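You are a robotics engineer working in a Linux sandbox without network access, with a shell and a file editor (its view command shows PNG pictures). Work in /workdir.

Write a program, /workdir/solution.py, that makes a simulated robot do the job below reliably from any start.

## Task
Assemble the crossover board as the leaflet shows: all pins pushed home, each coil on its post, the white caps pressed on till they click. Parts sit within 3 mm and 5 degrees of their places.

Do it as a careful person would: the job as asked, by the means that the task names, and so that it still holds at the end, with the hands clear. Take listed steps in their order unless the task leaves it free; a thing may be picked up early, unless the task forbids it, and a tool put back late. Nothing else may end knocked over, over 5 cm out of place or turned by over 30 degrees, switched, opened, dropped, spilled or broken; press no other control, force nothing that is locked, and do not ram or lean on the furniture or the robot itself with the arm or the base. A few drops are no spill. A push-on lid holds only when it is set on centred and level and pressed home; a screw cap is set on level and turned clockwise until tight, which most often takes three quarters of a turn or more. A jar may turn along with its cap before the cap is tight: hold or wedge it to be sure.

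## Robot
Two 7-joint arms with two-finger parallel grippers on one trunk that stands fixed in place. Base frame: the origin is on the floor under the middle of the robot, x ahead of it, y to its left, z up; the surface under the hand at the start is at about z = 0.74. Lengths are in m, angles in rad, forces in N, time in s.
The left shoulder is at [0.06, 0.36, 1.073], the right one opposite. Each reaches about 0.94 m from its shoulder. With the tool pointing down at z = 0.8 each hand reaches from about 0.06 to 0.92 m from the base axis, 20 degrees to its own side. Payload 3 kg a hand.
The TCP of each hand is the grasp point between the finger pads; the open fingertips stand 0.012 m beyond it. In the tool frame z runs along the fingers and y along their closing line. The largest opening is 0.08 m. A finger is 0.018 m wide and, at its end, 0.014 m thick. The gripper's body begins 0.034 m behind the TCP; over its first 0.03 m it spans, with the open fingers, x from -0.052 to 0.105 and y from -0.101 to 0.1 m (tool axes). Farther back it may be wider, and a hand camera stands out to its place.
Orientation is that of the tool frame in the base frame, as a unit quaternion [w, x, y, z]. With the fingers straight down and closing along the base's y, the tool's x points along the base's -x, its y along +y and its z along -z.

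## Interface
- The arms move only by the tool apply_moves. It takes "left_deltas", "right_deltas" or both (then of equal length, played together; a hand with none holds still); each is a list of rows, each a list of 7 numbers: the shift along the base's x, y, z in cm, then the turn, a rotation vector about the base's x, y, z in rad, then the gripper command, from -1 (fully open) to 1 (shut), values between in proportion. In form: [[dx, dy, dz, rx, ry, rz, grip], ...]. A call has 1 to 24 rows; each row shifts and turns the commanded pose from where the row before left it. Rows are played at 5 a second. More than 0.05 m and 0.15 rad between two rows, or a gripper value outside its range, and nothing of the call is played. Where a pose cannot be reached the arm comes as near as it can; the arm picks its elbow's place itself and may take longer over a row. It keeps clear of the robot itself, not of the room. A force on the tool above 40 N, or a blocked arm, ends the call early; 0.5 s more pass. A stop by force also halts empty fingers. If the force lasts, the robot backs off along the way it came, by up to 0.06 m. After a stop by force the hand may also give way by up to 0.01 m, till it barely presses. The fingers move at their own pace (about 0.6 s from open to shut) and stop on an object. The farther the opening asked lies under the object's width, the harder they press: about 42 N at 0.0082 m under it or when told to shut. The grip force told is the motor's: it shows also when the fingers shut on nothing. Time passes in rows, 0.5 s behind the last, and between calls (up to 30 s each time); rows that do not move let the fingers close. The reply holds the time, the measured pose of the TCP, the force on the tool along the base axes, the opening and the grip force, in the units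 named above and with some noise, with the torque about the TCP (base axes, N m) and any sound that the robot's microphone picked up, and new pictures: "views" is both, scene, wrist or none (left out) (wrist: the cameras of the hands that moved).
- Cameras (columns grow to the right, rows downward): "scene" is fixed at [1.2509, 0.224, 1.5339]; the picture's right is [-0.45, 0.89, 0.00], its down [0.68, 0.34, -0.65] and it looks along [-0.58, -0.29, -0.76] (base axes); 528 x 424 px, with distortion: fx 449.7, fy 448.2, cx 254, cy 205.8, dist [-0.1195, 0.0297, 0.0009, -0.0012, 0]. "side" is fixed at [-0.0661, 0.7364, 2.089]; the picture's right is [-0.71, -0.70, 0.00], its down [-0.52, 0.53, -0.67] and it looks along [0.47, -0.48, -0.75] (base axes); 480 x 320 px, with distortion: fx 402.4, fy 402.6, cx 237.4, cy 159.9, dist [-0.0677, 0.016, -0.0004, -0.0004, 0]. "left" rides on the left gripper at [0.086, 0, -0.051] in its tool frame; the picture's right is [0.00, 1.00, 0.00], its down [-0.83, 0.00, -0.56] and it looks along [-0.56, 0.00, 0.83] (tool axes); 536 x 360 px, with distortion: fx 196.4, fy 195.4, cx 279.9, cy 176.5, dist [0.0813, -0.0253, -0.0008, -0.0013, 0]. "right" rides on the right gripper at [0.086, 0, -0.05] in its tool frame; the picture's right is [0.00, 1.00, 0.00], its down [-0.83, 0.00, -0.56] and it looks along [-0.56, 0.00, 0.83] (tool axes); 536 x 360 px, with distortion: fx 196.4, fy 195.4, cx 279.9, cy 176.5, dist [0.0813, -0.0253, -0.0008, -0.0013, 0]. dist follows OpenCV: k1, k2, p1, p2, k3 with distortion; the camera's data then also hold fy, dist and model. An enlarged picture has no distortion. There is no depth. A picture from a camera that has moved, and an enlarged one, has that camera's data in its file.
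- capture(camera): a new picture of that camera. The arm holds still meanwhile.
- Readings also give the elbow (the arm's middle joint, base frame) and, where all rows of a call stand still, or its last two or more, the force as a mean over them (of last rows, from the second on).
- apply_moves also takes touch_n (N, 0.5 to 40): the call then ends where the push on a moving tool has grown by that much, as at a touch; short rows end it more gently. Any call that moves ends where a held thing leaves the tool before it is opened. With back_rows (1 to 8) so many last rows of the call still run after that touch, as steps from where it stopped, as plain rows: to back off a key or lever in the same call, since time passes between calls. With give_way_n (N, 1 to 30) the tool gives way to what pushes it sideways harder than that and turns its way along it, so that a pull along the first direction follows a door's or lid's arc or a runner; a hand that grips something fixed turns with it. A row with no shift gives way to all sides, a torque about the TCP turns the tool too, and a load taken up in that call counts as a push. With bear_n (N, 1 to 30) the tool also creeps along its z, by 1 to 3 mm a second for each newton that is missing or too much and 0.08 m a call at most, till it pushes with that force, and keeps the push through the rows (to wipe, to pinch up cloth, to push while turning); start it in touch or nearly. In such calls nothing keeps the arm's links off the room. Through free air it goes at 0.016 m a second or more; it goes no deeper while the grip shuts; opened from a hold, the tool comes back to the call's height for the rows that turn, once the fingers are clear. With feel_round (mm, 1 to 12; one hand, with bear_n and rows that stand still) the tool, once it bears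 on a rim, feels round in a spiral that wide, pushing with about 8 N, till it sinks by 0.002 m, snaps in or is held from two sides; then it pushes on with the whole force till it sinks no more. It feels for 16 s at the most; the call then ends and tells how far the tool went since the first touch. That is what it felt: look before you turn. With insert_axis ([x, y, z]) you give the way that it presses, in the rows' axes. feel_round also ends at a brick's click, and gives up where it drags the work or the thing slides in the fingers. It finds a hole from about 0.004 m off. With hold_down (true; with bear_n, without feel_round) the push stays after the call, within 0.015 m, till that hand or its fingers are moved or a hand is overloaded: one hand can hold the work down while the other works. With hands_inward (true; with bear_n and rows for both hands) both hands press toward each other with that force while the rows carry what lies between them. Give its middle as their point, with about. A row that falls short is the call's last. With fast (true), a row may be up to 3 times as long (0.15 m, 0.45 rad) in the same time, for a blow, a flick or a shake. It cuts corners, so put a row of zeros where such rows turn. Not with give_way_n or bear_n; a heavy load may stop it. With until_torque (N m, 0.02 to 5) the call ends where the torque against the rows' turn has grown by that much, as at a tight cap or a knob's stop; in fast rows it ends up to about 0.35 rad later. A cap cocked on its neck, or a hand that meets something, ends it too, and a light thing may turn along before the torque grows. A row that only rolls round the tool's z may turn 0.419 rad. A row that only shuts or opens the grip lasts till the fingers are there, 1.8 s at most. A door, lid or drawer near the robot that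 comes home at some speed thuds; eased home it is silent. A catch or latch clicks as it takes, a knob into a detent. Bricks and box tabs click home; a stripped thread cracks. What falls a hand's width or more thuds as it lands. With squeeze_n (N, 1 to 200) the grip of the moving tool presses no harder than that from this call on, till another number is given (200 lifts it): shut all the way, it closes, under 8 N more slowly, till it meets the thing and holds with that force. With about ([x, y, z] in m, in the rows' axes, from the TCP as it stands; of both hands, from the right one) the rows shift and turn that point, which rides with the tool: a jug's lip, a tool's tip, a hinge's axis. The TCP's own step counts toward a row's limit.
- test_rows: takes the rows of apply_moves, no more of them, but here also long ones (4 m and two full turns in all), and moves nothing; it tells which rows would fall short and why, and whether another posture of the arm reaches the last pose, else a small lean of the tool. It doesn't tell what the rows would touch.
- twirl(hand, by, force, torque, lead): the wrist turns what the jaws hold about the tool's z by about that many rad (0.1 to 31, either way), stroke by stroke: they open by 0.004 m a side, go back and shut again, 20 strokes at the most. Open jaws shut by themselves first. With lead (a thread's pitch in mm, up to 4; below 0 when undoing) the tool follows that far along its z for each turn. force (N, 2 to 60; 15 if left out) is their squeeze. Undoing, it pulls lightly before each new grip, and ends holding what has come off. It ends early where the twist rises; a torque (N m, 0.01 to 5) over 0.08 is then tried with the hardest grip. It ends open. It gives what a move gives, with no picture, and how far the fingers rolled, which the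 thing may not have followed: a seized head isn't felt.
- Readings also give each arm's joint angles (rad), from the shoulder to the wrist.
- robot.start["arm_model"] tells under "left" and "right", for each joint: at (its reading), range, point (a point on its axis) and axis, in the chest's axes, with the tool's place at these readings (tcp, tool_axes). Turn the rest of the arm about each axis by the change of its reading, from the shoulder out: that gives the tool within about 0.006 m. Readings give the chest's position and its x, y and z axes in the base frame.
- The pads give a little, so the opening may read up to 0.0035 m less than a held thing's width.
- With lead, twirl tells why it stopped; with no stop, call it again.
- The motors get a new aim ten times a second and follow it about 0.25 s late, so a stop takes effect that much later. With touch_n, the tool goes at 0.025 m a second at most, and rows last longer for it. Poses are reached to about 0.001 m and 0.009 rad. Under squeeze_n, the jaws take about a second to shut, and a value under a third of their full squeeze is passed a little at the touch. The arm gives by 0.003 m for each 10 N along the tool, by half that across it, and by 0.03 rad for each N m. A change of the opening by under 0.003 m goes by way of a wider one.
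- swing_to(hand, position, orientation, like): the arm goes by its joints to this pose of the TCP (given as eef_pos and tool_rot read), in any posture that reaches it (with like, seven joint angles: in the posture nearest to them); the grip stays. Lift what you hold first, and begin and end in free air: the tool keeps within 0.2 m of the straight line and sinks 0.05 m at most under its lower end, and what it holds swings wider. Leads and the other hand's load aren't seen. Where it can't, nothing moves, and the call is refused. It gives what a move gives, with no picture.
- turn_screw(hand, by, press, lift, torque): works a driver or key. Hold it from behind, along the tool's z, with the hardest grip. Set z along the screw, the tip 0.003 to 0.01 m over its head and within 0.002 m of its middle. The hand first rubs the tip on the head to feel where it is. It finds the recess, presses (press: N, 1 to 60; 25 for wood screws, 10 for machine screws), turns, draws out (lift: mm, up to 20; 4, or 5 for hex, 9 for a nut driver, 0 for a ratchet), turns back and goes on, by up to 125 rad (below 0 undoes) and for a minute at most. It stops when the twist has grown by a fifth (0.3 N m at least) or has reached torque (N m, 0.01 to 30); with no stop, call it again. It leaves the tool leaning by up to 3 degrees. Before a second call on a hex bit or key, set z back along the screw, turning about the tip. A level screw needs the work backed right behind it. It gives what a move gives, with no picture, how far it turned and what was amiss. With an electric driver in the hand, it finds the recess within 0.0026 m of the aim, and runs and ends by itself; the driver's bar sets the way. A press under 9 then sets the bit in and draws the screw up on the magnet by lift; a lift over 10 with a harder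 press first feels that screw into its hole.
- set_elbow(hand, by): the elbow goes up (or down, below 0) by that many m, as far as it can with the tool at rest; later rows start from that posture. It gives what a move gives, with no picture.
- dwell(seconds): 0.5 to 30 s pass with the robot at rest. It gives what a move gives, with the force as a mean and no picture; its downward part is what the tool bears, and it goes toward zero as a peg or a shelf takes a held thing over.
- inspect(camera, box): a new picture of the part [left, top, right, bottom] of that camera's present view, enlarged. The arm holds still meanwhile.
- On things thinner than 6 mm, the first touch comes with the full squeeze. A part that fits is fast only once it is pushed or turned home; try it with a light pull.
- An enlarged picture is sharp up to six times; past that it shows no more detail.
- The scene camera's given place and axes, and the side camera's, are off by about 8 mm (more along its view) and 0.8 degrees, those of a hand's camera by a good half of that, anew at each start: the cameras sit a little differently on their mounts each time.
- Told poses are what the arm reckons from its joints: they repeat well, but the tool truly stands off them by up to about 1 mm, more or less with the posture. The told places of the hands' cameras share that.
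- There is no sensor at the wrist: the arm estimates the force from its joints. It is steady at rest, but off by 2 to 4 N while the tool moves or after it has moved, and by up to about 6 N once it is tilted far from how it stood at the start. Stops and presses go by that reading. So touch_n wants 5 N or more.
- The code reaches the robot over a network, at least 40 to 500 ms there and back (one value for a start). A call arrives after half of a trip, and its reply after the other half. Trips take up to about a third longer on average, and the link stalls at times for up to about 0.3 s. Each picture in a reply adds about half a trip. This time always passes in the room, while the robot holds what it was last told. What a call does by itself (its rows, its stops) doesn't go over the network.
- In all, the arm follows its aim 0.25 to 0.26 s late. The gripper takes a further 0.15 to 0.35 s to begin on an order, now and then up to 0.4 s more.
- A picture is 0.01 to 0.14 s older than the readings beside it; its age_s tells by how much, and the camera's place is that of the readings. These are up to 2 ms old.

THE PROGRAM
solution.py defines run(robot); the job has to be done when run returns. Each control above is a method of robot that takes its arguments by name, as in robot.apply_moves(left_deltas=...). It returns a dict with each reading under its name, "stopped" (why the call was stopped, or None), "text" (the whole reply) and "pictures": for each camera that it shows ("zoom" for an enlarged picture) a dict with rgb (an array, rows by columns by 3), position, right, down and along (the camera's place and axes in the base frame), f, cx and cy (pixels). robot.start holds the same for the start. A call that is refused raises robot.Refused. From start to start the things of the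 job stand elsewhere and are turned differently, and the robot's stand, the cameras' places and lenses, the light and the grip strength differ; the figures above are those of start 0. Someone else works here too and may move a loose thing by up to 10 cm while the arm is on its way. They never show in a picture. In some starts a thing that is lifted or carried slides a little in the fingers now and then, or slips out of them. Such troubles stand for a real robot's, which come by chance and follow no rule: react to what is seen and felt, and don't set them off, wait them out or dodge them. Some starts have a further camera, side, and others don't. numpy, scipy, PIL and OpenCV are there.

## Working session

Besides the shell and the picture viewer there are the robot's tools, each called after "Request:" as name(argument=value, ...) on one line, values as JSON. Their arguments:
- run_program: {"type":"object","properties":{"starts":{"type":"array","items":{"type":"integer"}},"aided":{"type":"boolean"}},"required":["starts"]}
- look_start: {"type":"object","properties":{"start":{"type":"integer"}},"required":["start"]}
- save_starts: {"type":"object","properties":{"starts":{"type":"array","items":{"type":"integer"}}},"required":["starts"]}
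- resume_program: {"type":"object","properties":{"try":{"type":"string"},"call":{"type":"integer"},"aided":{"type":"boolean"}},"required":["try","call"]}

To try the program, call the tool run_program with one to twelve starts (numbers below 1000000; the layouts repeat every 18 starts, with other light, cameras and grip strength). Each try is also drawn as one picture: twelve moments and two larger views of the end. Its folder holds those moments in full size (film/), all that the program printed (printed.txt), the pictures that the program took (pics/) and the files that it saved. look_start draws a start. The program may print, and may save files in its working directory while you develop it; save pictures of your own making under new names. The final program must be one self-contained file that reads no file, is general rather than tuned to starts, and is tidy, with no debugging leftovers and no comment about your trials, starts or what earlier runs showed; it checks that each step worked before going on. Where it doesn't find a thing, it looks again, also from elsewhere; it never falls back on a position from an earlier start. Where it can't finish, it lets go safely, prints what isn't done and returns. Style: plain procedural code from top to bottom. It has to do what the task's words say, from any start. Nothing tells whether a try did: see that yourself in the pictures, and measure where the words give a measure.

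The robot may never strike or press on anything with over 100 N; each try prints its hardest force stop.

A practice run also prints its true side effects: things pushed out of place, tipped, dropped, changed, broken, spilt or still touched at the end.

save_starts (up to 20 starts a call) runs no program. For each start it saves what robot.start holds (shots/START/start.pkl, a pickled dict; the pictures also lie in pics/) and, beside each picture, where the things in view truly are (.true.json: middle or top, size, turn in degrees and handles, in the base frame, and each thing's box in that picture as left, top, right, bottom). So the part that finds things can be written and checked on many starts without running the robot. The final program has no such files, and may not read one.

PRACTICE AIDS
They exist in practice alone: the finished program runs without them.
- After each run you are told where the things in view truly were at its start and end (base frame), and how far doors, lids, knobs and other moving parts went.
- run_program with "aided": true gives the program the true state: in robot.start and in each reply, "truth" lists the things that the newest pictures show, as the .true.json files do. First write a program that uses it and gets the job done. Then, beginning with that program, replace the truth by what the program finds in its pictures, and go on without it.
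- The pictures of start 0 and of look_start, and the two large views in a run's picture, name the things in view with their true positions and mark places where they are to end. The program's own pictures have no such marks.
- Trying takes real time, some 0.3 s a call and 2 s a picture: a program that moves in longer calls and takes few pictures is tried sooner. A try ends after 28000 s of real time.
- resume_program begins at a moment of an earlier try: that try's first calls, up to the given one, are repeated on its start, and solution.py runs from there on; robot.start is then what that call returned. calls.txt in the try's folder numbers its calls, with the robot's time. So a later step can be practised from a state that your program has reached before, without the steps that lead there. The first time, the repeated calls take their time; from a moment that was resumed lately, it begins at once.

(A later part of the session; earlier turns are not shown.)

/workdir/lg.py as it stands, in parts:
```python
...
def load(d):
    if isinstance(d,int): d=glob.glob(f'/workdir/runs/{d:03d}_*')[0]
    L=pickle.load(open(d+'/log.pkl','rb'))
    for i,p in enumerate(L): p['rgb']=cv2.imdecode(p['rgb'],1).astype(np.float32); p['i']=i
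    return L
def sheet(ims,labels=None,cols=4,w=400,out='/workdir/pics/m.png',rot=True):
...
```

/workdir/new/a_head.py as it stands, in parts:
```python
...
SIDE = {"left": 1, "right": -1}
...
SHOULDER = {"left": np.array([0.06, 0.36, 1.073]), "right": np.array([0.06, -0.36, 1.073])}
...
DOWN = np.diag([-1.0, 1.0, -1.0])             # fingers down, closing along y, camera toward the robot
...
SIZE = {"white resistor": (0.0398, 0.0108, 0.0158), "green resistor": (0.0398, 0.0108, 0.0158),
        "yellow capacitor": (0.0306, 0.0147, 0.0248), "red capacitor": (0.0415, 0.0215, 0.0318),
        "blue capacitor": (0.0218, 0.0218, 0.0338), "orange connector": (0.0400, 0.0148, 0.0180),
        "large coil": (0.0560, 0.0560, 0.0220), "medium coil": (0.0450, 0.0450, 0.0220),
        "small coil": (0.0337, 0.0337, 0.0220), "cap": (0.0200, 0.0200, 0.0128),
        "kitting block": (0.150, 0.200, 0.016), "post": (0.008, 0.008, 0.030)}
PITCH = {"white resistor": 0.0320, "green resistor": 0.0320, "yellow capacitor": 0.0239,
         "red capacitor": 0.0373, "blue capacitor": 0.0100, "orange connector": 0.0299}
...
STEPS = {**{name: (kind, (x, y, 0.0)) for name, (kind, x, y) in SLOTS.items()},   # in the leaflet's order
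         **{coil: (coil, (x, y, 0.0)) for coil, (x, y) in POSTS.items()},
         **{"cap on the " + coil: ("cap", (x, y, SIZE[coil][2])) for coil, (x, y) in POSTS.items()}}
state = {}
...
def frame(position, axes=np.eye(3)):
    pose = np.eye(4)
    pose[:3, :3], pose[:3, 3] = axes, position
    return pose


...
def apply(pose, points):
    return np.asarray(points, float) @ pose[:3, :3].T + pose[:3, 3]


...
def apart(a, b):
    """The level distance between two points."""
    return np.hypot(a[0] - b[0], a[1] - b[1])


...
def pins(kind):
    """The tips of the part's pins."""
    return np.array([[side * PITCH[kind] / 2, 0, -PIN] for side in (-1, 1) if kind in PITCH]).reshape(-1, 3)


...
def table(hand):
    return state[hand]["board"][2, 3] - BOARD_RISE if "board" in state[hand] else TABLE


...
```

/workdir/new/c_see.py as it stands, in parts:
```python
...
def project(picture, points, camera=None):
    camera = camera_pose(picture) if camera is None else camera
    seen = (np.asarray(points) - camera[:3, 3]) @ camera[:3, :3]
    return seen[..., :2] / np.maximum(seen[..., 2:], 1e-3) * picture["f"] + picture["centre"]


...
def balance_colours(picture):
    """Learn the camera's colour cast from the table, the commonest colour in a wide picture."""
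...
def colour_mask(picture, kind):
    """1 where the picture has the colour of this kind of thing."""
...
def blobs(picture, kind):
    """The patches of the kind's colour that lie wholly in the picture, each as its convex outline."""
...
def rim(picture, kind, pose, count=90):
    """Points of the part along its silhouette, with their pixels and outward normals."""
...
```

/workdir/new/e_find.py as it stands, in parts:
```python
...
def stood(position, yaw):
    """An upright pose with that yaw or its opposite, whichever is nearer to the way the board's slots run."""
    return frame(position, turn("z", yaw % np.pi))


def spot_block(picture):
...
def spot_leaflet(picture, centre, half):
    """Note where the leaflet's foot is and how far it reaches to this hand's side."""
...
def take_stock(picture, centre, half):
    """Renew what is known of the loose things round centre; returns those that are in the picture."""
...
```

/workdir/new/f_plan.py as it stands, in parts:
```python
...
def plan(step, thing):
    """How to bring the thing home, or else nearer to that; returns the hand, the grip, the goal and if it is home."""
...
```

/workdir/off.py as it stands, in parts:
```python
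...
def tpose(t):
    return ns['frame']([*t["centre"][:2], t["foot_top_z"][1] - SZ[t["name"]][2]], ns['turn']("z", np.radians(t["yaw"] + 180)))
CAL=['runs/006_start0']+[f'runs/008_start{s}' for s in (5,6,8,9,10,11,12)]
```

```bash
        origin = SHOULDER[hand] if last_seen is None else last_seen
        for thing in sorted(things, key=lambda thing: (last_seen is None and not thing["sure"],
                                                       apart(thing["pose"][:3, 3], origin))):
            if (thing["sure"] and last_seen is None) or examine(hand, thing):
                return thing
            state["loose"] = [other for other in state["loose"] if other is not thing or thing["sure"]]
    raise Failed(f"no {kind} was found")
E
cat > new/f_plan.py <<'E'


# ---------------------------------------------------------------- choosing a grip and a goal

LEANS = np.radians(np.arange(-54, 46, 3))
PAD = np.array([[x, 0.0, z] for x in np.arange(-8, 9, 2) for z in np.arange(-5, 12, 2)]) / 1000
PICK_PLAY, RELEASE_PLAY = 0.012, 0.008        # by how much the fingers stand wider than the part
HANDY = np.array([0.59, -0.03])               # in front of the board, where both hands reach with ease


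def grips(kind, pose, lengthwise):
    """The tool poses that grip the part across its width or its length, with a cost for each."""
    length, width, height = SIZE[kind]
    if is_round(kind):
        angles = np.arctan2(-pose[2, 0], pose[2, 1]) + np.radians(np.arange(0, 360, 15))
    else:
        angles = np.radians([0, 180] if lengthwise else [90, 270])
    centre = middle(kind, pose)
    sideways = [0.0] if is_round(kind) and tilt(pose) < 0.1 else np.arange(-5, 6) * 0.003
    lean, along, up = (axis.ravel() for axis in np.meshgrid(LEANS, sideways, [0.0, 0.003, 0.006, 0.010]))
    tips = lowest(kind, pose) - centre[2] + 0.0025 + 0.012 * np.cos(lean) + 0.009 * np.abs(np.sin(lean))
    local = np.tile(np.eye(4), (len(lean), 1, 1))
    local[:, :3, :3], local[:, 0, 3], local[:, 2, 3] = turn("y", -lean[:, None]) @ DOWN, along, tips + up
    poses, costs = [np.zeros((0, 4, 4))], [np.zeros(0)]
    for angle in angles:
        x, y, z = pose[:3, :3] @ [np.cos(angle), np.sin(angle), 0]
        if abs(z) < 0.3:
            poses.append(frame(centre, turn("z", np.arctan2(-x, y)) @ turn("x", np.arcsin(z))) @ local)
            costs.append(1.5 * np.abs(lean) + 40 * np.abs(along) + 80 * up + 5 * abs(z))
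    poses, costs = np.concatenate(poses), np.concatenate(costs)
    inside = np.linalg.inv(pose @ frame(height / 2 * UP)) @ poses
    pads = np.abs(PAD @ inside[:, :3, :3].transpose(0, 2, 1) + inside[:, None, :3, 3])
    face = [0.003, 0.003, height / 2] if is_round(kind) else [length / 2, width / 2, height / 2]
    hold = (pads <= face).all(2).sum(1)
    deepest = ((apply(pose, corners(kind)) - poses[:, None, :3, 3]) * poses[:, None, :3, 2]).sum(2).min(1)
    good = (hold >= 7) & (deepest > -0.031)
    return poses[good], costs[good] + 15 / hold[good]


def span(kind, grip):
    """The part's width between the fingers; grip is the tool's pose in the part's frame."""
    return SIZE[kind][0 if abs(grip[0, 1]) > 0.7 else 1]


def feasible(hand, poses):
    twists = twist(hand, poses)
    return reaches(hand, poses) & (twists > -1.8) & (twists < 3.3) & (np.abs(poses[..., 2, 1]) < 0.3)


def spun(pose, angles):
    """The pose turned about the vertical through its origin by each of the angles."""
    return np.array([frame(pose[:3, 3], turn("z", angle) @ pose[:3, :3]) for angle in angles])


def seat_goals(hand, thing, step):
    """Each goal is a choice of poses for the part, and by how much it may still be tipped when let go."""
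    return [(spun(seat(hand, step), [0.0] if thing["kind"] in PITCH else np.radians(np.arange(0, 360, 15))), 0.0)]


def free_spots(hand, thing, spots, level):
    """The best few of the spots where the part has room on that level."""
    at = cells(spots)
    ground = heights(hand, max(SIZE[thing["kind"]]) / 2 + 0.008, thing)
    free = spots[(ground[at[:, 0], at[:, 1]] < level + 0.002) & (apart(spots.T, thing["pose"][:3, 3]) > 0.02)]
    return [np.r_[spot[:2], level] for spot in sorted(free, key=lambda spot: apart(spot, HANDY))[:14]]


def table_spots(hand, thing):
    spots = np.array([[x, y, 0.0] for x in np.arange(0.57, 0.80, 0.03) for y in np.arange(-0.43, 0.43, 0.05)])
    return free_spots(hand, thing, spots, table(hand))


def standing_goals(hand, thing, step):
    """Places where the part can stand: the block's grooves for one with pins, else the table."""
    if thing["kind"] not in PITCH:
        return [(spun(frame(spot), np.radians(np.arange(0, 360, 15))), 0.35) for spot in table_spots(hand, thing)]
    if "block" not in state:
        return []
    spots = apply(state["block"], [[x, y, 0.0] for x in (-0.04, 0.0, 0.04) for y in GROOVES])
    return [(spun(frame(spot, state["block"][:3, :3]), [0.0] if tilt(thing["pose"]) < 0.1 else [0.0, np.pi]), 0.2)
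            for spot in free_spots(hand, thing, spots, block_top(hand))]


def lying_goals(hand, thing, step):
    """Places where the part can lie with its top toward the robot, which lets a leaning hand stand it up."""
    kind, pose = thing["kind"], thing["pose"]
    level = np.arctan2(-pose[2, 0], pose[2, 1]) if is_round(kind) else 0.0
    goals = []
    for spot in table_spots(hand, thing) if tilt(pose) > 0.5 else []:
        axes = [turn("z", bearing(hand, spot) - SIDE[hand] * swing) @ turn("y", -np.pi / 2) @ turn("z", roll - level)
                for swing in (-0.5, -0.25) for roll in (np.pi / 2, -np.pi / 2)]
        goals.append((np.array([frame(spot + SIZE[kind][1] / 2 * UP, a) @ frame(-SIZE[kind][2] / 2 * UP) for a in axes]), 0.5))
    return goals


def choose(hand, thing, goals, lengthwise):
    """The cheapest grip that takes the thing to the first goal it can; returns the grip and the part's pose there."""
    kind, part = thing["kind"], thing["pose"]
    width, ground = SIZE[kind][0 if lengthwise else 1], heights(hand, 0.002, thing)
    picks, costs = grips(kind, part, lengthwise)
    good = feasible(hand, picks)
    good[good] = headroom(ground, picks[good], hand_points(width + PICK_PLAY)) > 0.0015
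    picks, costs = picks[good], costs[good]
    cramped = headroom(heights(hand, 0.008, thing), picks, hand_points(width + PICK_PLAY)) < 0
    costs = costs + 0.5 * cramped + 0.15 * np.abs(twist(hand, picks) - 0.6)
    holds, tests = np.linalg.inv(picks) @ part, 0
    for poses, slack in goals if len(picks) else []:
        tips = np.array([0.0] if slack == 0 or tilt(part) < 0.1 else [0.0, slack / 2, slack, -slack / 2, -slack])
        tipped = np.repeat(holds[:, None], len(tips), 1)
        tipped[..., :3, :3] = turn("y", tips[:, None]) @ tipped[..., :3, :3]
        ends = (poses @ np.linalg.inv(tipped)[:, :, None]).reshape(-1, 4, 4)
        which, tip, _ = np.unravel_index(np.arange(len(ends)), (len(picks), len(tips), len(poses)))
        lean = np.arccos(np.clip(-ends[:, 2, 2], -1, 1))
        total = costs[which] + 1.5 * lean + 2 * np.abs(tips[tip]) + 0.15 * np.abs(twist(hand, ends) - 0.6)
        order = np.flatnonzero(feasible(hand, ends) & (lean < (0.96 if slack else 0.5)))
        order = order[np.argsort(total[order])][:3000]
        order = order[headroom(ground, ends[order], hand_points(width + RELEASE_PLAY)) > 0.0015]
        while len(order) and tests < 12:
            pick, end, hold = picks[which[order[0]]], ends[order[0]], holds[which[order[0]]]
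            if can_follow(hand, route(hand, tool(hand), pick) + [pick] + route(hand, pick, end) + [end]):
                debug_plan(hand, kind, pick, end, total[order[0]], tips[tip[order[0]]], tests)
                return np.linalg.inv(hold), raised(end @ hold, lowest(kind, poses[0]) - lowest(kind, end @ hold))
            unlike = [np.abs(trial[:, :3, :3] - tried[:3, :3]).max((1, 2)) > 0.08
                      for trial, tried in ((picks[which[order]], pick), (ends[order], end))]
            order, tests = order[unlike[0] | unlike[1]], tests + 1
            if tests % 3 == 0:
                break
    return None


def plan(step, thing):
    """How to bring the thing home, or else nearer to that; returns the hand, the grip, the goal and if it is home."""
    nearer = "right" if thing["pose"][1, 3] < 0 else "left"
    for goals in (seat_goals, standing_goals, lying_goals):
        for hand in (nearer, OTHER[nearer]):
            for lengthwise in (False,) if is_round(thing["kind"]) else (False, True):
                choice = choose(hand, thing, goals(hand, thing, step), lengthwise)
                if choice:
                    return hand, *choice, goals is seat_goals
    raise Failed(f"there is no way to grip the {thing['kind']} where it is")
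E
cat > new/g_work.py <<'E'


# ---------------------------------------------------------------- picking and placing

def holding(hand):
    return state[hand]["opening"] == 0 and state[hand]["gap"] > 0.005


def surroundings(kind, pose, margin, below=0.0):
    """Points round the part, for a picture that is to show it with a margin."""
    return (apply(pose, corners(kind))[:, None] + around([0, 0, -margin - below], margin, 2 * margin + below)).reshape(-1, 3)


def check_hold(hand, kind, picture, resting=False):
    """Measure how the part sits in the fingers: where it still rests, or how far it has slid since."""
    arm, now = state[hand], tool(hand)
    closing = now[:3, 1]
    ahead = np.cross(closing, UP)
    unknown, known = (ahead, UP) if resting else (UP, ahead)
    slides = np.arange(-0.003, 0.0031, 0.0006) if resting else np.arange(-SIZE[kind][2], 0.008, 0.0006)
    shifts = np.array([y * closing + slide * unknown for y in np.linspace(-0.0014, 0.0014, 5) for slide in slides])
    freedom = np.array([[*(0.0003 * known), 0, 0, 0], [*(0.002 * closing), 0, 0, 0], [*(0.01 * unknown), 0, 0, 0],
                        [0, 0, 0, *(0.004 * closing)]])
    pose, share = fit_edges(kind, best_shift(kind, now @ arm["hold"], picture, shifts), [picture], freedom, 0.0015)
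    debug_hold(hand, kind, picture, pose, share)
    if share > 0.4:
        arm["hold"] = np.linalg.inv(now) @ pose
    body = apply(now @ arm["hold"], np.vstack([corners(kind), pins(kind)]))
    arm["load"] = apply(np.linalg.inv(now), np.vstack([body, body - 0.6 * SIZE[kind][2] * UP]))
    return share > 0.4


def let_go(hand, width):
    set_fingers(hand, width + RELEASE_PLAY)
    state[hand]["load"] = np.zeros((0, 3))
    rise(hand)


def pick(hand, thing, grip):
    """Grip the thing and lift it; returns whether the hand has it."""
    arm, kind = state[hand], thing["kind"]
    width = span(kind, grip)
    make_way(hand)
    arm["opening"] = min(width + PICK_PLAY, OPEN)
    if not travel(hand, raised(thing["pose"] @ grip, 0.045), within=0.003):
        return False
    pose, share = fit_standing(kind, thing["pose"], look(hand, surroundings(kind, thing["pose"], 0.01)), 0.006)
    debug_near(hand, kind, thing["pose"], pose, share)
    if share < 0.55:
        return False
    thing["pose"] = pose
    if not arrive(hand, raised(pose @ grip, 0.04), pose @ grip, step=0.005, touch_n=8):
        rise(hand)
        return False
    arm["hold"] = frame((np.linalg.inv(tool(hand)) @ pose - np.linalg.inv(grip))[:3, 3] * [1, 0, 1]) @ np.linalg.inv(grip)
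    set_fingers(hand, 0.0)
    if abs(arm["gap"] - width + 0.001) > 0.004:
        let_go(hand, max(arm["gap"], width))
        return False
    check_hold(hand, kind, look(hand, surroundings(kind, pose, 0.005)), resting=True)
    state["loose"] = [other for other in state["loose"] if other is not thing]
    rise(hand)
    return holding(hand)


def on_holes(picture, kind, goal):
    """The goal, shifted to where the picture shows the part's holes."""
    holes = apply(goal, pins(kind) * [1, 1, 0])
    pixels = [find_hole(picture, hole, 0.0025) for hole in holes]
    offsets = [cast(picture, pixel, hole[2]) - hole for pixel, hole in zip(pixels, holes) if pixel is not None]
    debug("holes", np.round(np.array(offsets) * 1000, 2).tolist())
    return frame(np.mean(offsets, axis=0)) @ goal if offsets else goal


def lower(hand, target, depth):
    """Let the part down by touch, feeling for the way in if it stops depth short; returns how far it is short."""
    above = at_height(target, max(tool(hand)[2, 3], target[2, 3] + depth + 0.003))
    if arrive(hand, above, raised(target, depth + 0.003), step=0.005, touch_n=8):
        move(hand, raised(target, -0.004), step=0.003, rest=0, touch_n=6)
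    short = tool(hand)[2, 3] - target[2, 3]
    debug("touch", round(short * 1000, 1), state["snapped"])
    if depth and holding(hand) and not state["snapped"] and abs(short - depth) < 0.003:
        play(hand, [np.zeros(6)] * 3, bear_n=12, feel_round=4, insert_axis=[0, 0, -1])
        debug("felt", np.round((tool(hand) - target)[:3, 3] * 1000, 1), state["snapped"])
    return tool(hand)[2, 3] - target[2, 3]


def press(hand, by, force):
    """Push down till the force is reached, and take the load off again."""
    aim = tool(hand)[2, 3] - by
    if shift(hand, -by * UP, 0.002, touch_n=force):
        shift(hand, (tool(hand)[2, 3] - aim) * UP, 0.01)


def deliver(hand, kind, goal, home):
    """Bring the held part to the goal, and press it in if that is its home; returns whether it got there."""
    arm = state[hand]
    upright = tilt(goal) < 0.3
    depth = PIN if kind in PITCH and upright else 0.0 if not home else 0.008 if kind == "cap" else SIZE["post"][2]
    blind = is_round(kind) and kind in PITCH and upright
    for swing in (0.0, 0.1, -0.1, 0.2, -0.2) if blind else (0.0, 0.0, 0.0):
        aim = spun(goal, [swing])[0]
        move(hand, *route(hand, tool(hand), aim @ np.linalg.inv(arm["hold"])))
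        if not holding(hand):
            return False
        shown = surroundings(kind, tool(hand) @ arm["hold"], 0.004, 0.6 * SIZE[kind][2])
        holes = home and kind in PITCH
        picture = look(hand, np.vstack([shown, around(goal[:3, 3], 0.026)]) if holes else shown)
        check_hold(hand, kind, picture)
        if holes:
            aim = spun(on_holes(picture, kind, goal), [swing])[0]
        short = lower(hand, aim @ np.linalg.inv(arm["hold"]), depth)
        if home and holding(hand) and not state["snapped"] and short < depth - 0.003:
            if kind not in COILS or short > 0.001:
                press(hand, short + 0.009, 10 if kind in COILS else 20)
            if not state["snapped"]:
                check_hold(hand, kind, look(hand, surroundings(kind, goal, 0.008)))
                short = (tool(hand) @ arm["hold"] - goal)[2, 3]
            debug("pressed", round(short * 1000, 1), state["snapped"])
        if state["snapped"] or (holding(hand) and short < (0.0015 if home else 0.003)):
            return True
        rise(hand)
    return False


def put_down(hand, width):
    """Set whatever the hand holds on what is under it, and let go."""
    if holding(hand):
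        move(hand, at_height(tool(hand), table(hand) + 0.012), step=0.005, rest=0, touch_n=6)
    let_go(hand, width)


def is_home(step, thing):
    """Whether the thing is a coil that sits on its post."""
    off = np.abs((thing["pose"] - seat("left", step))[:3, 3]).max()
    return thing["kind"] in COILS and tilt(thing["pose"]) < 0.1 and off < 0.004


def do_step(step):
    """Move a part of the step's kind, as often as it takes, till it is home."""
    kind, last_seen = STEPS[step][0], None
    for _ in range(14):
        thing = find(kind, last_seen)
        if is_home(step, thing):
            state["loose"] = [other for other in state["loose"] if other is not thing]
            return
        hand, grip, goal, home = plan(step, thing)
        last_seen, state["snapped"] = thing["pose"][:3, 3], False
        if not pick(hand, thing, grip):
            if state[hand]["opening"] == 0:
                let_go(hand, span(kind, grip))
            continue
        arrived = deliver(hand, kind, goal, home)
        if arrived or not holding(hand) or deliver(hand, kind, thing["pose"], False):
            last_seen = tool(hand)[:3, 3]
            let_go(hand, span(kind, grip))
        else:
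            put_down(hand, span(kind, grip))
        if arrived and home:
            return
    raise Failed(f"the {kind} would not go home")


def run(robot):
    state.clear()
    state.update(robot=robot, left={}, right={}, done=[], loose=[], snapped=False)
    note(robot.start)
    for hand in SIDE:
        lens = robot.start["pictures"].get(hand) or robot.capture(camera=hand)["pictures"][hand]
        state[hand].update(aim=tool(hand)[:3, :3], opening=OPEN, mount=np.zeros(6), load=np.zeros((0, 3)), lens=lens)
    try:
        make_way("left")
        calibrate("left", find_board("left"))
        survey("left")
        make_way("right")
        calibrate("right", state["left"]["board"])
        for step in STEPS:
            debug("STEP", step)
            do_step(step)
            state["done"].append(step)
    except (Failed, robot.Refused) as trouble:
        print(f"Stopped: {trouble}. Not done: {', '.join(step for step in STEPS if step not in state['done'])}.")
    for hand in SIDE:
        if state[hand]["opening"] == 0:
            put_down(hand, state[hand]["gap"])
        park(hand)
E
cat > new/z_dbg.py <<'E'


# ---- debugging hooks (not part of the final file)
import pickle as _pickle, time as _time, sys as _sys, traceback as _tb
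_T0 = _time.time(); _LOG = []; _LINES = []; _N = [0]; _LAST = {}
np.set_printoptions(suppress=True, linewidth=200)
def debug(*a):
    _LINES.append(f"[{_N[0]}] " + " ".join(str(x) for x in a))
class _Spy:
    def __init__(s, robot): s._r = robot; s.start = robot.start; s.Refused = robot.Refused
    def __getattr__(s, name):
        def call(**kw):
            reply = getattr(s._r, name)(**kw); _N[0] += 1; _LAST["reply"] = reply
            if name == "apply_moves":
                hand = "left" if "left_deltas" in kw else "right"
                extra = [l for l in reply["text"].split("\n") if not l.startswith(("left_", "right_", "chest", "time", "truth"))]
                opts = {k: v for k, v in kw.items() if "deltas" not in k}
                _LINES.append(f"   . {_N[0]} t={reply['time']} w={_time.time()-_T0:.0f} {hand[0]} n={len(kw[hand+'_deltas'])} {opts or ''} {reply[hand+'_eef_pos']} F={reply[hand+'_contact_force']} gap={reply[hand+'_finger_gap']} {' | '.join(extra)[:260]}")
                if reply["stopped"] and "touch_n" not in kw and "bear_n" not in kw: debug("STOP", reply["stopped"][:120])
                _LAST["time"] = reply["time"]
            if name == "test_rows" and "every row" not in reply["text"]: debug("test_rows", reply["text"][:200])
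            return reply
        return call
_look = look
def look(hand, points):
    picture = _look(hand, points)
    f = _sys._getframe(1); tag = f.f_code.co_name
    if tag == "look_from": tag = f.f_back.f_code.co_name
    p = dict(picture); p["rgb"] = cv2.imencode(".png", picture["rgb"].astype(np.uint8))[1]
    t = _LAST["reply"].get("truth"); t = (t["things"] if isinstance(t, dict) else t) or []
    keep = {k: v for k, v in state.items() if k in ("done", "block", "loose")}
    keep.update({h: {k: v for k, v in state[h].items() if k != "lens"} for h in SIDE})
    p.update(tag=tag, truth=t, call=_N[0], state=_pickle.dumps(keep), tool=tool(hand), gap=state[hand]["gap"], mount=state[hand]["mount"].copy(), board=state[hand].get("board"))
    _LOG.append(p); picture["truth"] = t; picture["i"] = len(_LOG) - 1; _LAST["picture"] = picture
    _LINES.append(f"   . {_N[0]} w={_time.time()-_T0:.0f} picture {len(_LOG)-1} {tag}")
    return picture
def _err(picture, kind, pose):
    c = apply(pose, [0, 0, (SIZE[kind][2] - (PIN if kind in PITCH else 0)) / 2])
    ts = [t for t in picture.get("truth") or [] if t["name"].replace("coil cap", "cap") == kind]
    if not ts: return ""
    t = min(ts, key=lambda t: np.linalg.norm(t["centre"] - c))
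    return f"err={np.round((c - t['centre']) * 1000, 1)} true yaw {t['yaw']} tilt {t['tilt']}"
def debug_things(picture, things):
    debug("seen", f"p{picture.get('i')}", "; ".join(f"{t['kind'][:6]} {t['pose'][0,3]:.3f} {t['pose'][1,3]:.3f} q{t['sure']:.2f} m{t['miss']*1000:.1f}" for t in things))
def debug_examined(pictures, kind, pose, share):
    debug("examined", f"p{pictures[0].get('i')}", kind, np.round(middle(kind, pose), 4), "z", np.round(pose[:3, 2], 2), "x", np.round(pose[:3, 0], 2), f"q{share:.2f}", _err(pictures[-1], kind, pose))
def _yl(hand, p): return f"{np.round(p[:3, 3], 3)} tw{twist(hand, p):.2f} lean{np.degrees(np.arctan2(-p[2, 0], -p[2, 2])):.0f} roll{np.degrees(np.arcsin(p[2, 1])):.0f}"
def debug_plan(hand, kind, pick, end, cost, tip, tests):
    debug("plan", hand, kind, _yl(hand, pick), "->", _yl(hand, end), f"cost{cost:.1f} tip{tip} tests{tests}")
def debug_near(hand, kind, old, pose, share):
    debug("near", f"p{len(_LOG)-1}", np.round((pose - old)[:3, 3] * 1000, 1), f"{np.degrees(stride(old, pose)[5]):.1f}deg q{share:.2f}", _err(_LAST["picture"], kind, pose))
def debug_hold(hand, kind, picture, pose, share):
    old = tool(hand) @ state[hand]["hold"]; s = stride(old, pose); Y = tool(hand)[:3, 1]
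    debug("hold", f"p{picture.get('i')}", np.round(np.array([s[:3] @ np.cross(Y, UP), s[:3] @ Y, s[2]]) * 1000, 1), f"{np.degrees(s[3:] @ Y):.1f}deg q{share:.2f} gap{state[hand]['gap']}", _err(picture, kind, pose))
_run = run
def run(robot):
    try:
        _run(_Spy(robot))
    except Exception:
        debug("CRASH", _tb.format_exc()); print(_tb.format_exc()[-600:])
    finally:
        debug("END", _LAST.get("time"), len(state["done"]))
        _pickle.dump(_LOG, open("log.pkl", "wb")); open("trace.txt", "w").write("\n".join(_LINES) + "\n")
E
cat > build.sh <<'E'
#!/bin/bash
# build.sh [dbg|final] [extra test file]
cd /workdir
F="new/a_head.py new/b_move.py new/c_see.py new/d_board.py new/e_find.py new/f_plan.py new/g_work.py"
if [ "$1" = final ]; then cat $F | grep -v '^ *debug[a-z_]*(' > solution.py; else cat $F new/z_dbg.py $2 > solution.py; fi
python3 -c "import ast;ast.parse(open('solution.py').read())" && wc -l solution.py
E
chmod +x build.sh; head -c 300 new/c_see.py | cat -A | head -4; ./build.sh dbg; python3 -c "
import pickle; s=pickle.load(open('shots/3/start.pkl','rb')); print(s.keys(), s['pictures'].keys(), [k for k in s['pictures']['left']])"
```

```text
$
# ---------------------------------------------------------------- pictures$
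$
def camera_pose(picture):$
1251 solution.py
dict_keys(['stopped', 'text', 'time', 'left_eef_pos', 'left_tool_rot', 'left_contact_force', 'left_moment', 'left_finger_gap', 'left_gripper_force', 'left_joint angles', 'left_elbow', 'right_eef_pos', 'right_tool_rot', 'right_contact_force', 'right_moment', 'right_finger_gap', 'right_gripper_force', 'right_joint angles', 'right_elbow', 'chest position', 'chest axes', 'pictures', 'arm_model']) dict_keys(['scene', 'right', 'left', 'side']) ['position', 'right', 'down', 'along', 'f', 'cx', 'cy', 'fy', 'dist', 'model', 'age_s', 'rgb']
```

```bash
cd /workdir && cat > off2.py <<'E'
import lg, numpy as np, cv2, pickle, json, time, glob
import subprocess
F="new/a_head.py new/b_move.py new/c_see.py new/d_board.py new/e_find.py new/f_plan.py new/g_work.py new/z_dbg.py".split()
ns={}
exec(compile("".join(open(f).read() for f in F),'solution.py','exec'),ns)
globals().update({k:v for k,v in ns.items() if not k.startswith('__')})
def flush():
    for l in ns['_LINES']: print(l)
    ns['_LINES'].clear()
def restore(p):
    st=pickle.loads(p['state']); state.clear(); state.update(st)
def fresh():
    state.clear(); state.update(done=[],loose=[],snapped=False)
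    for h in SIDE: state[h]=dict(board=frame([0.745,-0.005,0.7535]),pose=frame([0.48,0.38*SIDE[h],0.98],DOWN),load=np.zeros((0,3)),opening=0.08,mount=np.zeros(6))
def draw(p,kind,pose,im=None,col=(255,0,255)):
    im=p['rgb'].copy() if im is None else im
    for x in rim(p,kind,pose)[1]: cv2.circle(im,(int(round(x[0])),int(round(x[1]))),1,col,-1)
    for x in project(p,apply(pose,pins(kind))): cv2.circle(im,(int(round(x[0])),int(round(x[1]))),3,(0,255,255),1)
    return im
def layout(n):
    fresh(); seen={}
    for f in glob.glob(f'shots/{n}/pics/*.true.json'):
        d=json.load(open(f))
        for t in (d if isinstance(d,list) else d['things']): seen[(t['name'],tuple(t['centre']))]=t
    for t in seen.values():
        k=t['name'].replace('coil cap','cap')
        if k in SIZE:
            pose=stood([*t['centre'][:2],t['foot_top_z'][1]-round(SIZE[k][2],3)],np.radians(t['yaw']))
            if k=='kitting block': state['block']=pose
            else: state['loose'].append(dict(kind=k,pose=pose,sure=1.0))
E
cat > t11.py <<'E'
from off2 import *
import sys
ns['can_follow']=lambda h,p: True
for n in map(int,sys.argv[1:]):
    layout(n); print('== layout',n,len(state['loose']))
    for h in SIDE: state[h]['leaflet']=(0.862 if n in(8,12) else 0.90,0.25*SIDE[h])
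    for step in STEPS:
        kind=STEPS[step][0]
        for k in range(4):
            c=[t for t in state['loose'] if t['kind']==kind]
            if not c: print('none',kind); break
            th=min(c,key=lambda t:apart(t['pose'][:3,3],SHOULDER['right' if kind in PITCH else 'left'])) if k==0 else th
            t0=time.time()
            try: hand,grip,goal,home=plan(step,th)
            except Failed as e: print('FAIL',step,e); break
            l=ns['_LINES'].pop(); ns['_LINES'].clear()
            if not home or time.time()-t0>3 or len(sys.argv)==2: print(step,'HOME' if home else 'REST',l[9:],round(time.time()-t0,1))
            th['pose']=goal
            if home: state['loose']=[t for t in state['loose'] if t is not th]; break
        state['done'].append(step)
E
python3 t11.py 0
```

```text
== layout 0 14
R1 HOME right white resistor [ 0.718 -0.351  0.772] tw1.52 lean12 roll0 -> [0.737 0.081 0.77 ] tw0.99 lean12 roll0 cost1.2 tip0.0 tests0 0.3
R2 HOME right green resistor [ 0.768 -0.35   0.77 ] tw1.52 lean-0 roll0 -> [ 0.737 -0.006  0.768] tw1.09 lean-0 roll0 cost0.4 tip0.0 tests0 0.3
R3 HOME right white resistor [ 0.721 -0.272  0.77 ] tw1.40 lean-0 roll0 -> [ 0.737 -0.096  0.768] tw1.20 lean-0 roll0 cost0.4 tip0.0 tests0 0.4
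C2 HOME right yellow capacitor [ 0.771 -0.274  0.77 ] tw1.42 lean-0 roll0 -> [0.692 0.04  0.768] tw1.01 lean-0 roll0 cost0.4 tip0.0 tests0 0.4
C4 HOME right yellow capacitor [ 0.818 -0.352  0.776] tw1.53 lean-0 roll0 -> [ 0.692 -0.047  0.774] tw1.11 lean-0 roll0 cost1.4 tip0.0 tests0 0.3
J1 HOME right orange connector [ 0.821 -0.276  0.774] tw1.43 lean-0 roll0 -> [ 0.692 -0.102  0.771] tw1.18 lean-0 roll0 cost1.2 tip0.0 tests0 0.2
C3 HOME right blue capacitor [ 0.868 -0.354  0.772] tw0.74 lean9 roll0 -> [ 0.691 -0.003  0.769] tw0.27 lean9 roll-0 cost0.9 tip0.0 tests0 0.2
C1 REST right red capacitor [ 0.871 -0.278  0.772] tw-0.14 lean9 roll0 -> [ 0.721 -0.27   0.772] tw-0.17 lean9 roll-0 cost0.9 tip0.0 tests0 0.5
C1 HOME right red capacitor [ 0.721 -0.27   0.77 ] tw1.40 lean-0 roll-0 -> [0.692 0.092 0.768] tw0.95 lean-0 roll0 cost0.4 tip0.0 tests0 0.3
medium coil HOME left medium coil [0.741 0.218 0.757] tw1.77 lean-27 roll0 -> [ 0.792 -0.096  0.771] tw3.11 lean-27 roll0 cost2.3 tip0.0 tests0 0.3
small coil HOME left small coil [0.746 0.33  0.756] tw0.62 lean12 roll0 -> [ 0.792 -0.006  0.77 ] tw0.58 lean12 roll-0 cost1.0 tip0.0 tests0 0.4
large coil HOME left large coil [0.831 0.256 0.758] tw0.42 lean-0 roll0 -> [0.792 0.084 0.771] tw0.69 lean-0 roll0 cost0.7 tip0.0 tests0 0.3
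cap on the medium coil HOME left cap [0.587 0.205 0.757] tw0.57 lean27 roll0 -> [ 0.792 -0.096  0.793] tw0.23 lean27 roll-0 cost2.3 tip0.0 tests0 0.2
cap on the small coil HOME left cap [0.623 0.294 0.756] tw0.30 lean9 roll0 -> [ 0.792 -0.006  0.791] tw0.32 lean9 roll0 cost1.3 tip0.0 tests0 0.3
cap on the large coil HOME left cap [0.632 0.242 0.754] tw0.60 lean-0 roll0 -> [0.792 0.084 0.79 ] tw0.69 lean-0 roll0 cost0.6 tip0.0 tests0 0.4
```

```bash
cd /workdir && cat > t12.py <<'E'
from off2 import *
CAL=['runs/006_start0']+[f'runs/008_start{s}' for s in (5,6,8,9,10,11,12)]
for d in CAL:
    L=lg.load(d); fresh(); print(d)
    for h in SIDE:
        o=[p for p in L if p['tag']=='overview' and p['hand']==h]
        if not o: continue
        p=o[0]; state[h].update(mount=p['mount'],board=p['board'])
        c=np.array([0.73,0.28*SIDE[h],table(h)]); t0=time.time()
        balance_colours(p); spot_leaflet(p,c,(0.24,0.19)); spot_block(p); th=take_stock(p,c,(0.24,0.19))
        ns['_LINES'].pop(); l=' '.join(ns['_LINES']); ns['_LINES'].clear()
        tt=p['truth']; p['truth']=tt['things'] if isinstance(tt,dict) else tt
        print(' ',l,round(time.time()-t0,1),'|',' '.join(f"{t['kind'][:3]}{t['sure']:.2f}/{t['miss']*1000:.1f}/{np.abs(eval(ns['_err'](p,t['kind'],t['pose']).split('true')[0][4:].replace('[ ','[').replace('  ',' ').replace('  ',' ').replace(' ]',']').strip().replace(' ',',') or '[99]')).max():.0f}" for t in th))
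E
python3 t12.py
```

```text
runs/006_start0
   0.5 | cap1.00/0.4/1 cap1.00/0.4/0 lar1.00/0.9/2 med1.00/0.9/1 sma1.00/1.0/2 cap0.93/0.3/1 whi0.00/5.3/80 whi0.00/6.2/105 whi0.00/7.3/73 whi0.00/8.2/51 gre0.00/10.5/127
  [0] leaflet right [ 0.944 -0.11 ] [0] block [ 0.7971 -0.313 ] 88.1 2.2 0.3 | whi0.98/0.6/2 whi0.97/0.3/3 yel0.97/1.1/2 yel0.81/1.8/3 gre0.00/2.6/3 red0.00/3.3/4 ora0.00/4.4/4
runs/008_start5
  [0] leaflet left [0.936 0.212] 0.4 | cap1.00/0.6/1 cap1.00/0.6/2 med1.00/0.8/2 sma1.00/0.8/2 lar1.00/0.9/3 cap0.84/0.8/3 whi0.00/5.0/374 whi0.00/5.5/369 whi0.00/7.3/398 whi0.00/8.0/401 gre0.00/8.8/432
  [0] block [ 0.8055 -0.2919] 101.7 1.6 0.3 | yel0.98/0.9/2 whi0.94/0.6/2 yel0.93/1.4/2 whi0.92/0.4/3 ora0.90/0.8/2 gre0.86/2.2/2 red0.00/2.7/4 blu0.00/7.0/12
runs/008_start6Traceback (most recent call last):
  File "/workdir/t12.py", line 13, in <module>
    print(' ',l,round(time.time()-t0,1),'|',' '.join(f"{t['kind'][:3]}{t['sure']:.2f}/{t['miss']*1000:.1f}/{np.abs(eval(ns['_err'](p,t['kind'],t['pose']).split('true')[0][4:].replace('[ ','[').replace('  ',' ').replace('  ',' ').replace(' ]',']').strip().replace(' ',',') or '[99]')).max():.0f}" for t in th))
                                            ~~~~~~~~^^^^^^^^^^^^^^^^^^^^^^^^^^^^^^^^^^^^^^^^^^^^^^^^^^^^^^^^^^^^^^^^^^^^^^^^^^^^^^^^^^^^^^^^^^^^^^^^^^^^^^^^^^^^^^^^^^^^^^^^^^^^^^^^^^^^^^^^^^^^^^^^^^^^^^^^^^^^^^^^^^^^^^^^^^^^^^^^^^^^^^^^^^^^^^^^^^^^^^^^^^^^^^^^^^^^^^^^^^^^^^^^^^^^^^^^^^^^^^^^^^^^^^^^^^^^^^^^
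  File "/workdir/t12.py", line 13, in <genexpr>
    print(' ',l,round(time.time()-t0,1),'|',' '.join(f"{t['kind'][:3]}{t['sure']:.2f}/{t['miss']*1000:.1f}/{np.abs(eval(ns['_err'](p,t['kind'],t['pose']).split('true')[0][4:].replace('[ ','[').replace('  ',' ').replace('  ',' ').replace(' ]',']').strip().replace(' ',',') or '[99]')).max():.0f}" for t in th))
                                                                                                                   ~~~~^^^^^^^^^^^^^^^^^^^^^^^^^^^^^^^^^^^^^^^^^^^^^^^^^^^^^^^^^^^^^^^^^^^^^^^^^^^^^^^^^^^^^^^^^^^^^^^^^^^^^^^^^^^^^^^^^^^^^^^^^^^^^^^^^^^^^^^^^^^^^^^^^^^^^^^^^^^^^^^^^^^
  File "<string>", line 1
    [,38.6,-174.8,0.5]
     ^
SyntaxError: invalid syntax
```

```bash
cd /workdir && cat > t13.py <<'E'
from off2 import *
ims=[];lab=[]
for d in ['runs/006_start0','runs/008_start5','runs/008_start8']:
    L=lg.load(d); fresh()
    p=[p for p in L if p['tag']=='overview' and p['hand']=='right'][0]; h='right'; state[h].update(mount=p['mount'],board=p['board'])
    balance_colours(p)
    im=cv2.resize(p['rgb'],None,fx=3,fy=3); m=np.zeros_like(p['rgb'])
    for kind,col in [('white resistor',(255,255,255)),('green resistor',(0,255,0)),('yellow capacitor',(255,255,0)),('red capacitor',(255,0,0)),('blue capacitor',(0,0,255)),('orange connector',(255,128,0))]:
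        m[colour_mask(p,kind)>0]=col
        for b in blobs(p,kind): cv2.polylines(im,[b*3+1],True,(255,0,255),1)
    c=project(p,np.array([0.8,-0.3,0.756]) if d!='runs/008_start8' else np.array([0.75,-0.27,0.756])).astype(int)
    x0,y0=max(c[0]-130,0),max(c[1]-100,0)
    ims+=[im[3*y0:3*y0+560,3*x0:3*x0+840],cv2.resize(m,None,fx=3,fy=3,interpolation=0)[3*y0:3*y0+560,3*x0:3*x0+840]]
lg.sheet(ims[::2]+ims[1::2],None,3,600)
E
python3 t13.py
```

```text
(no output)
```

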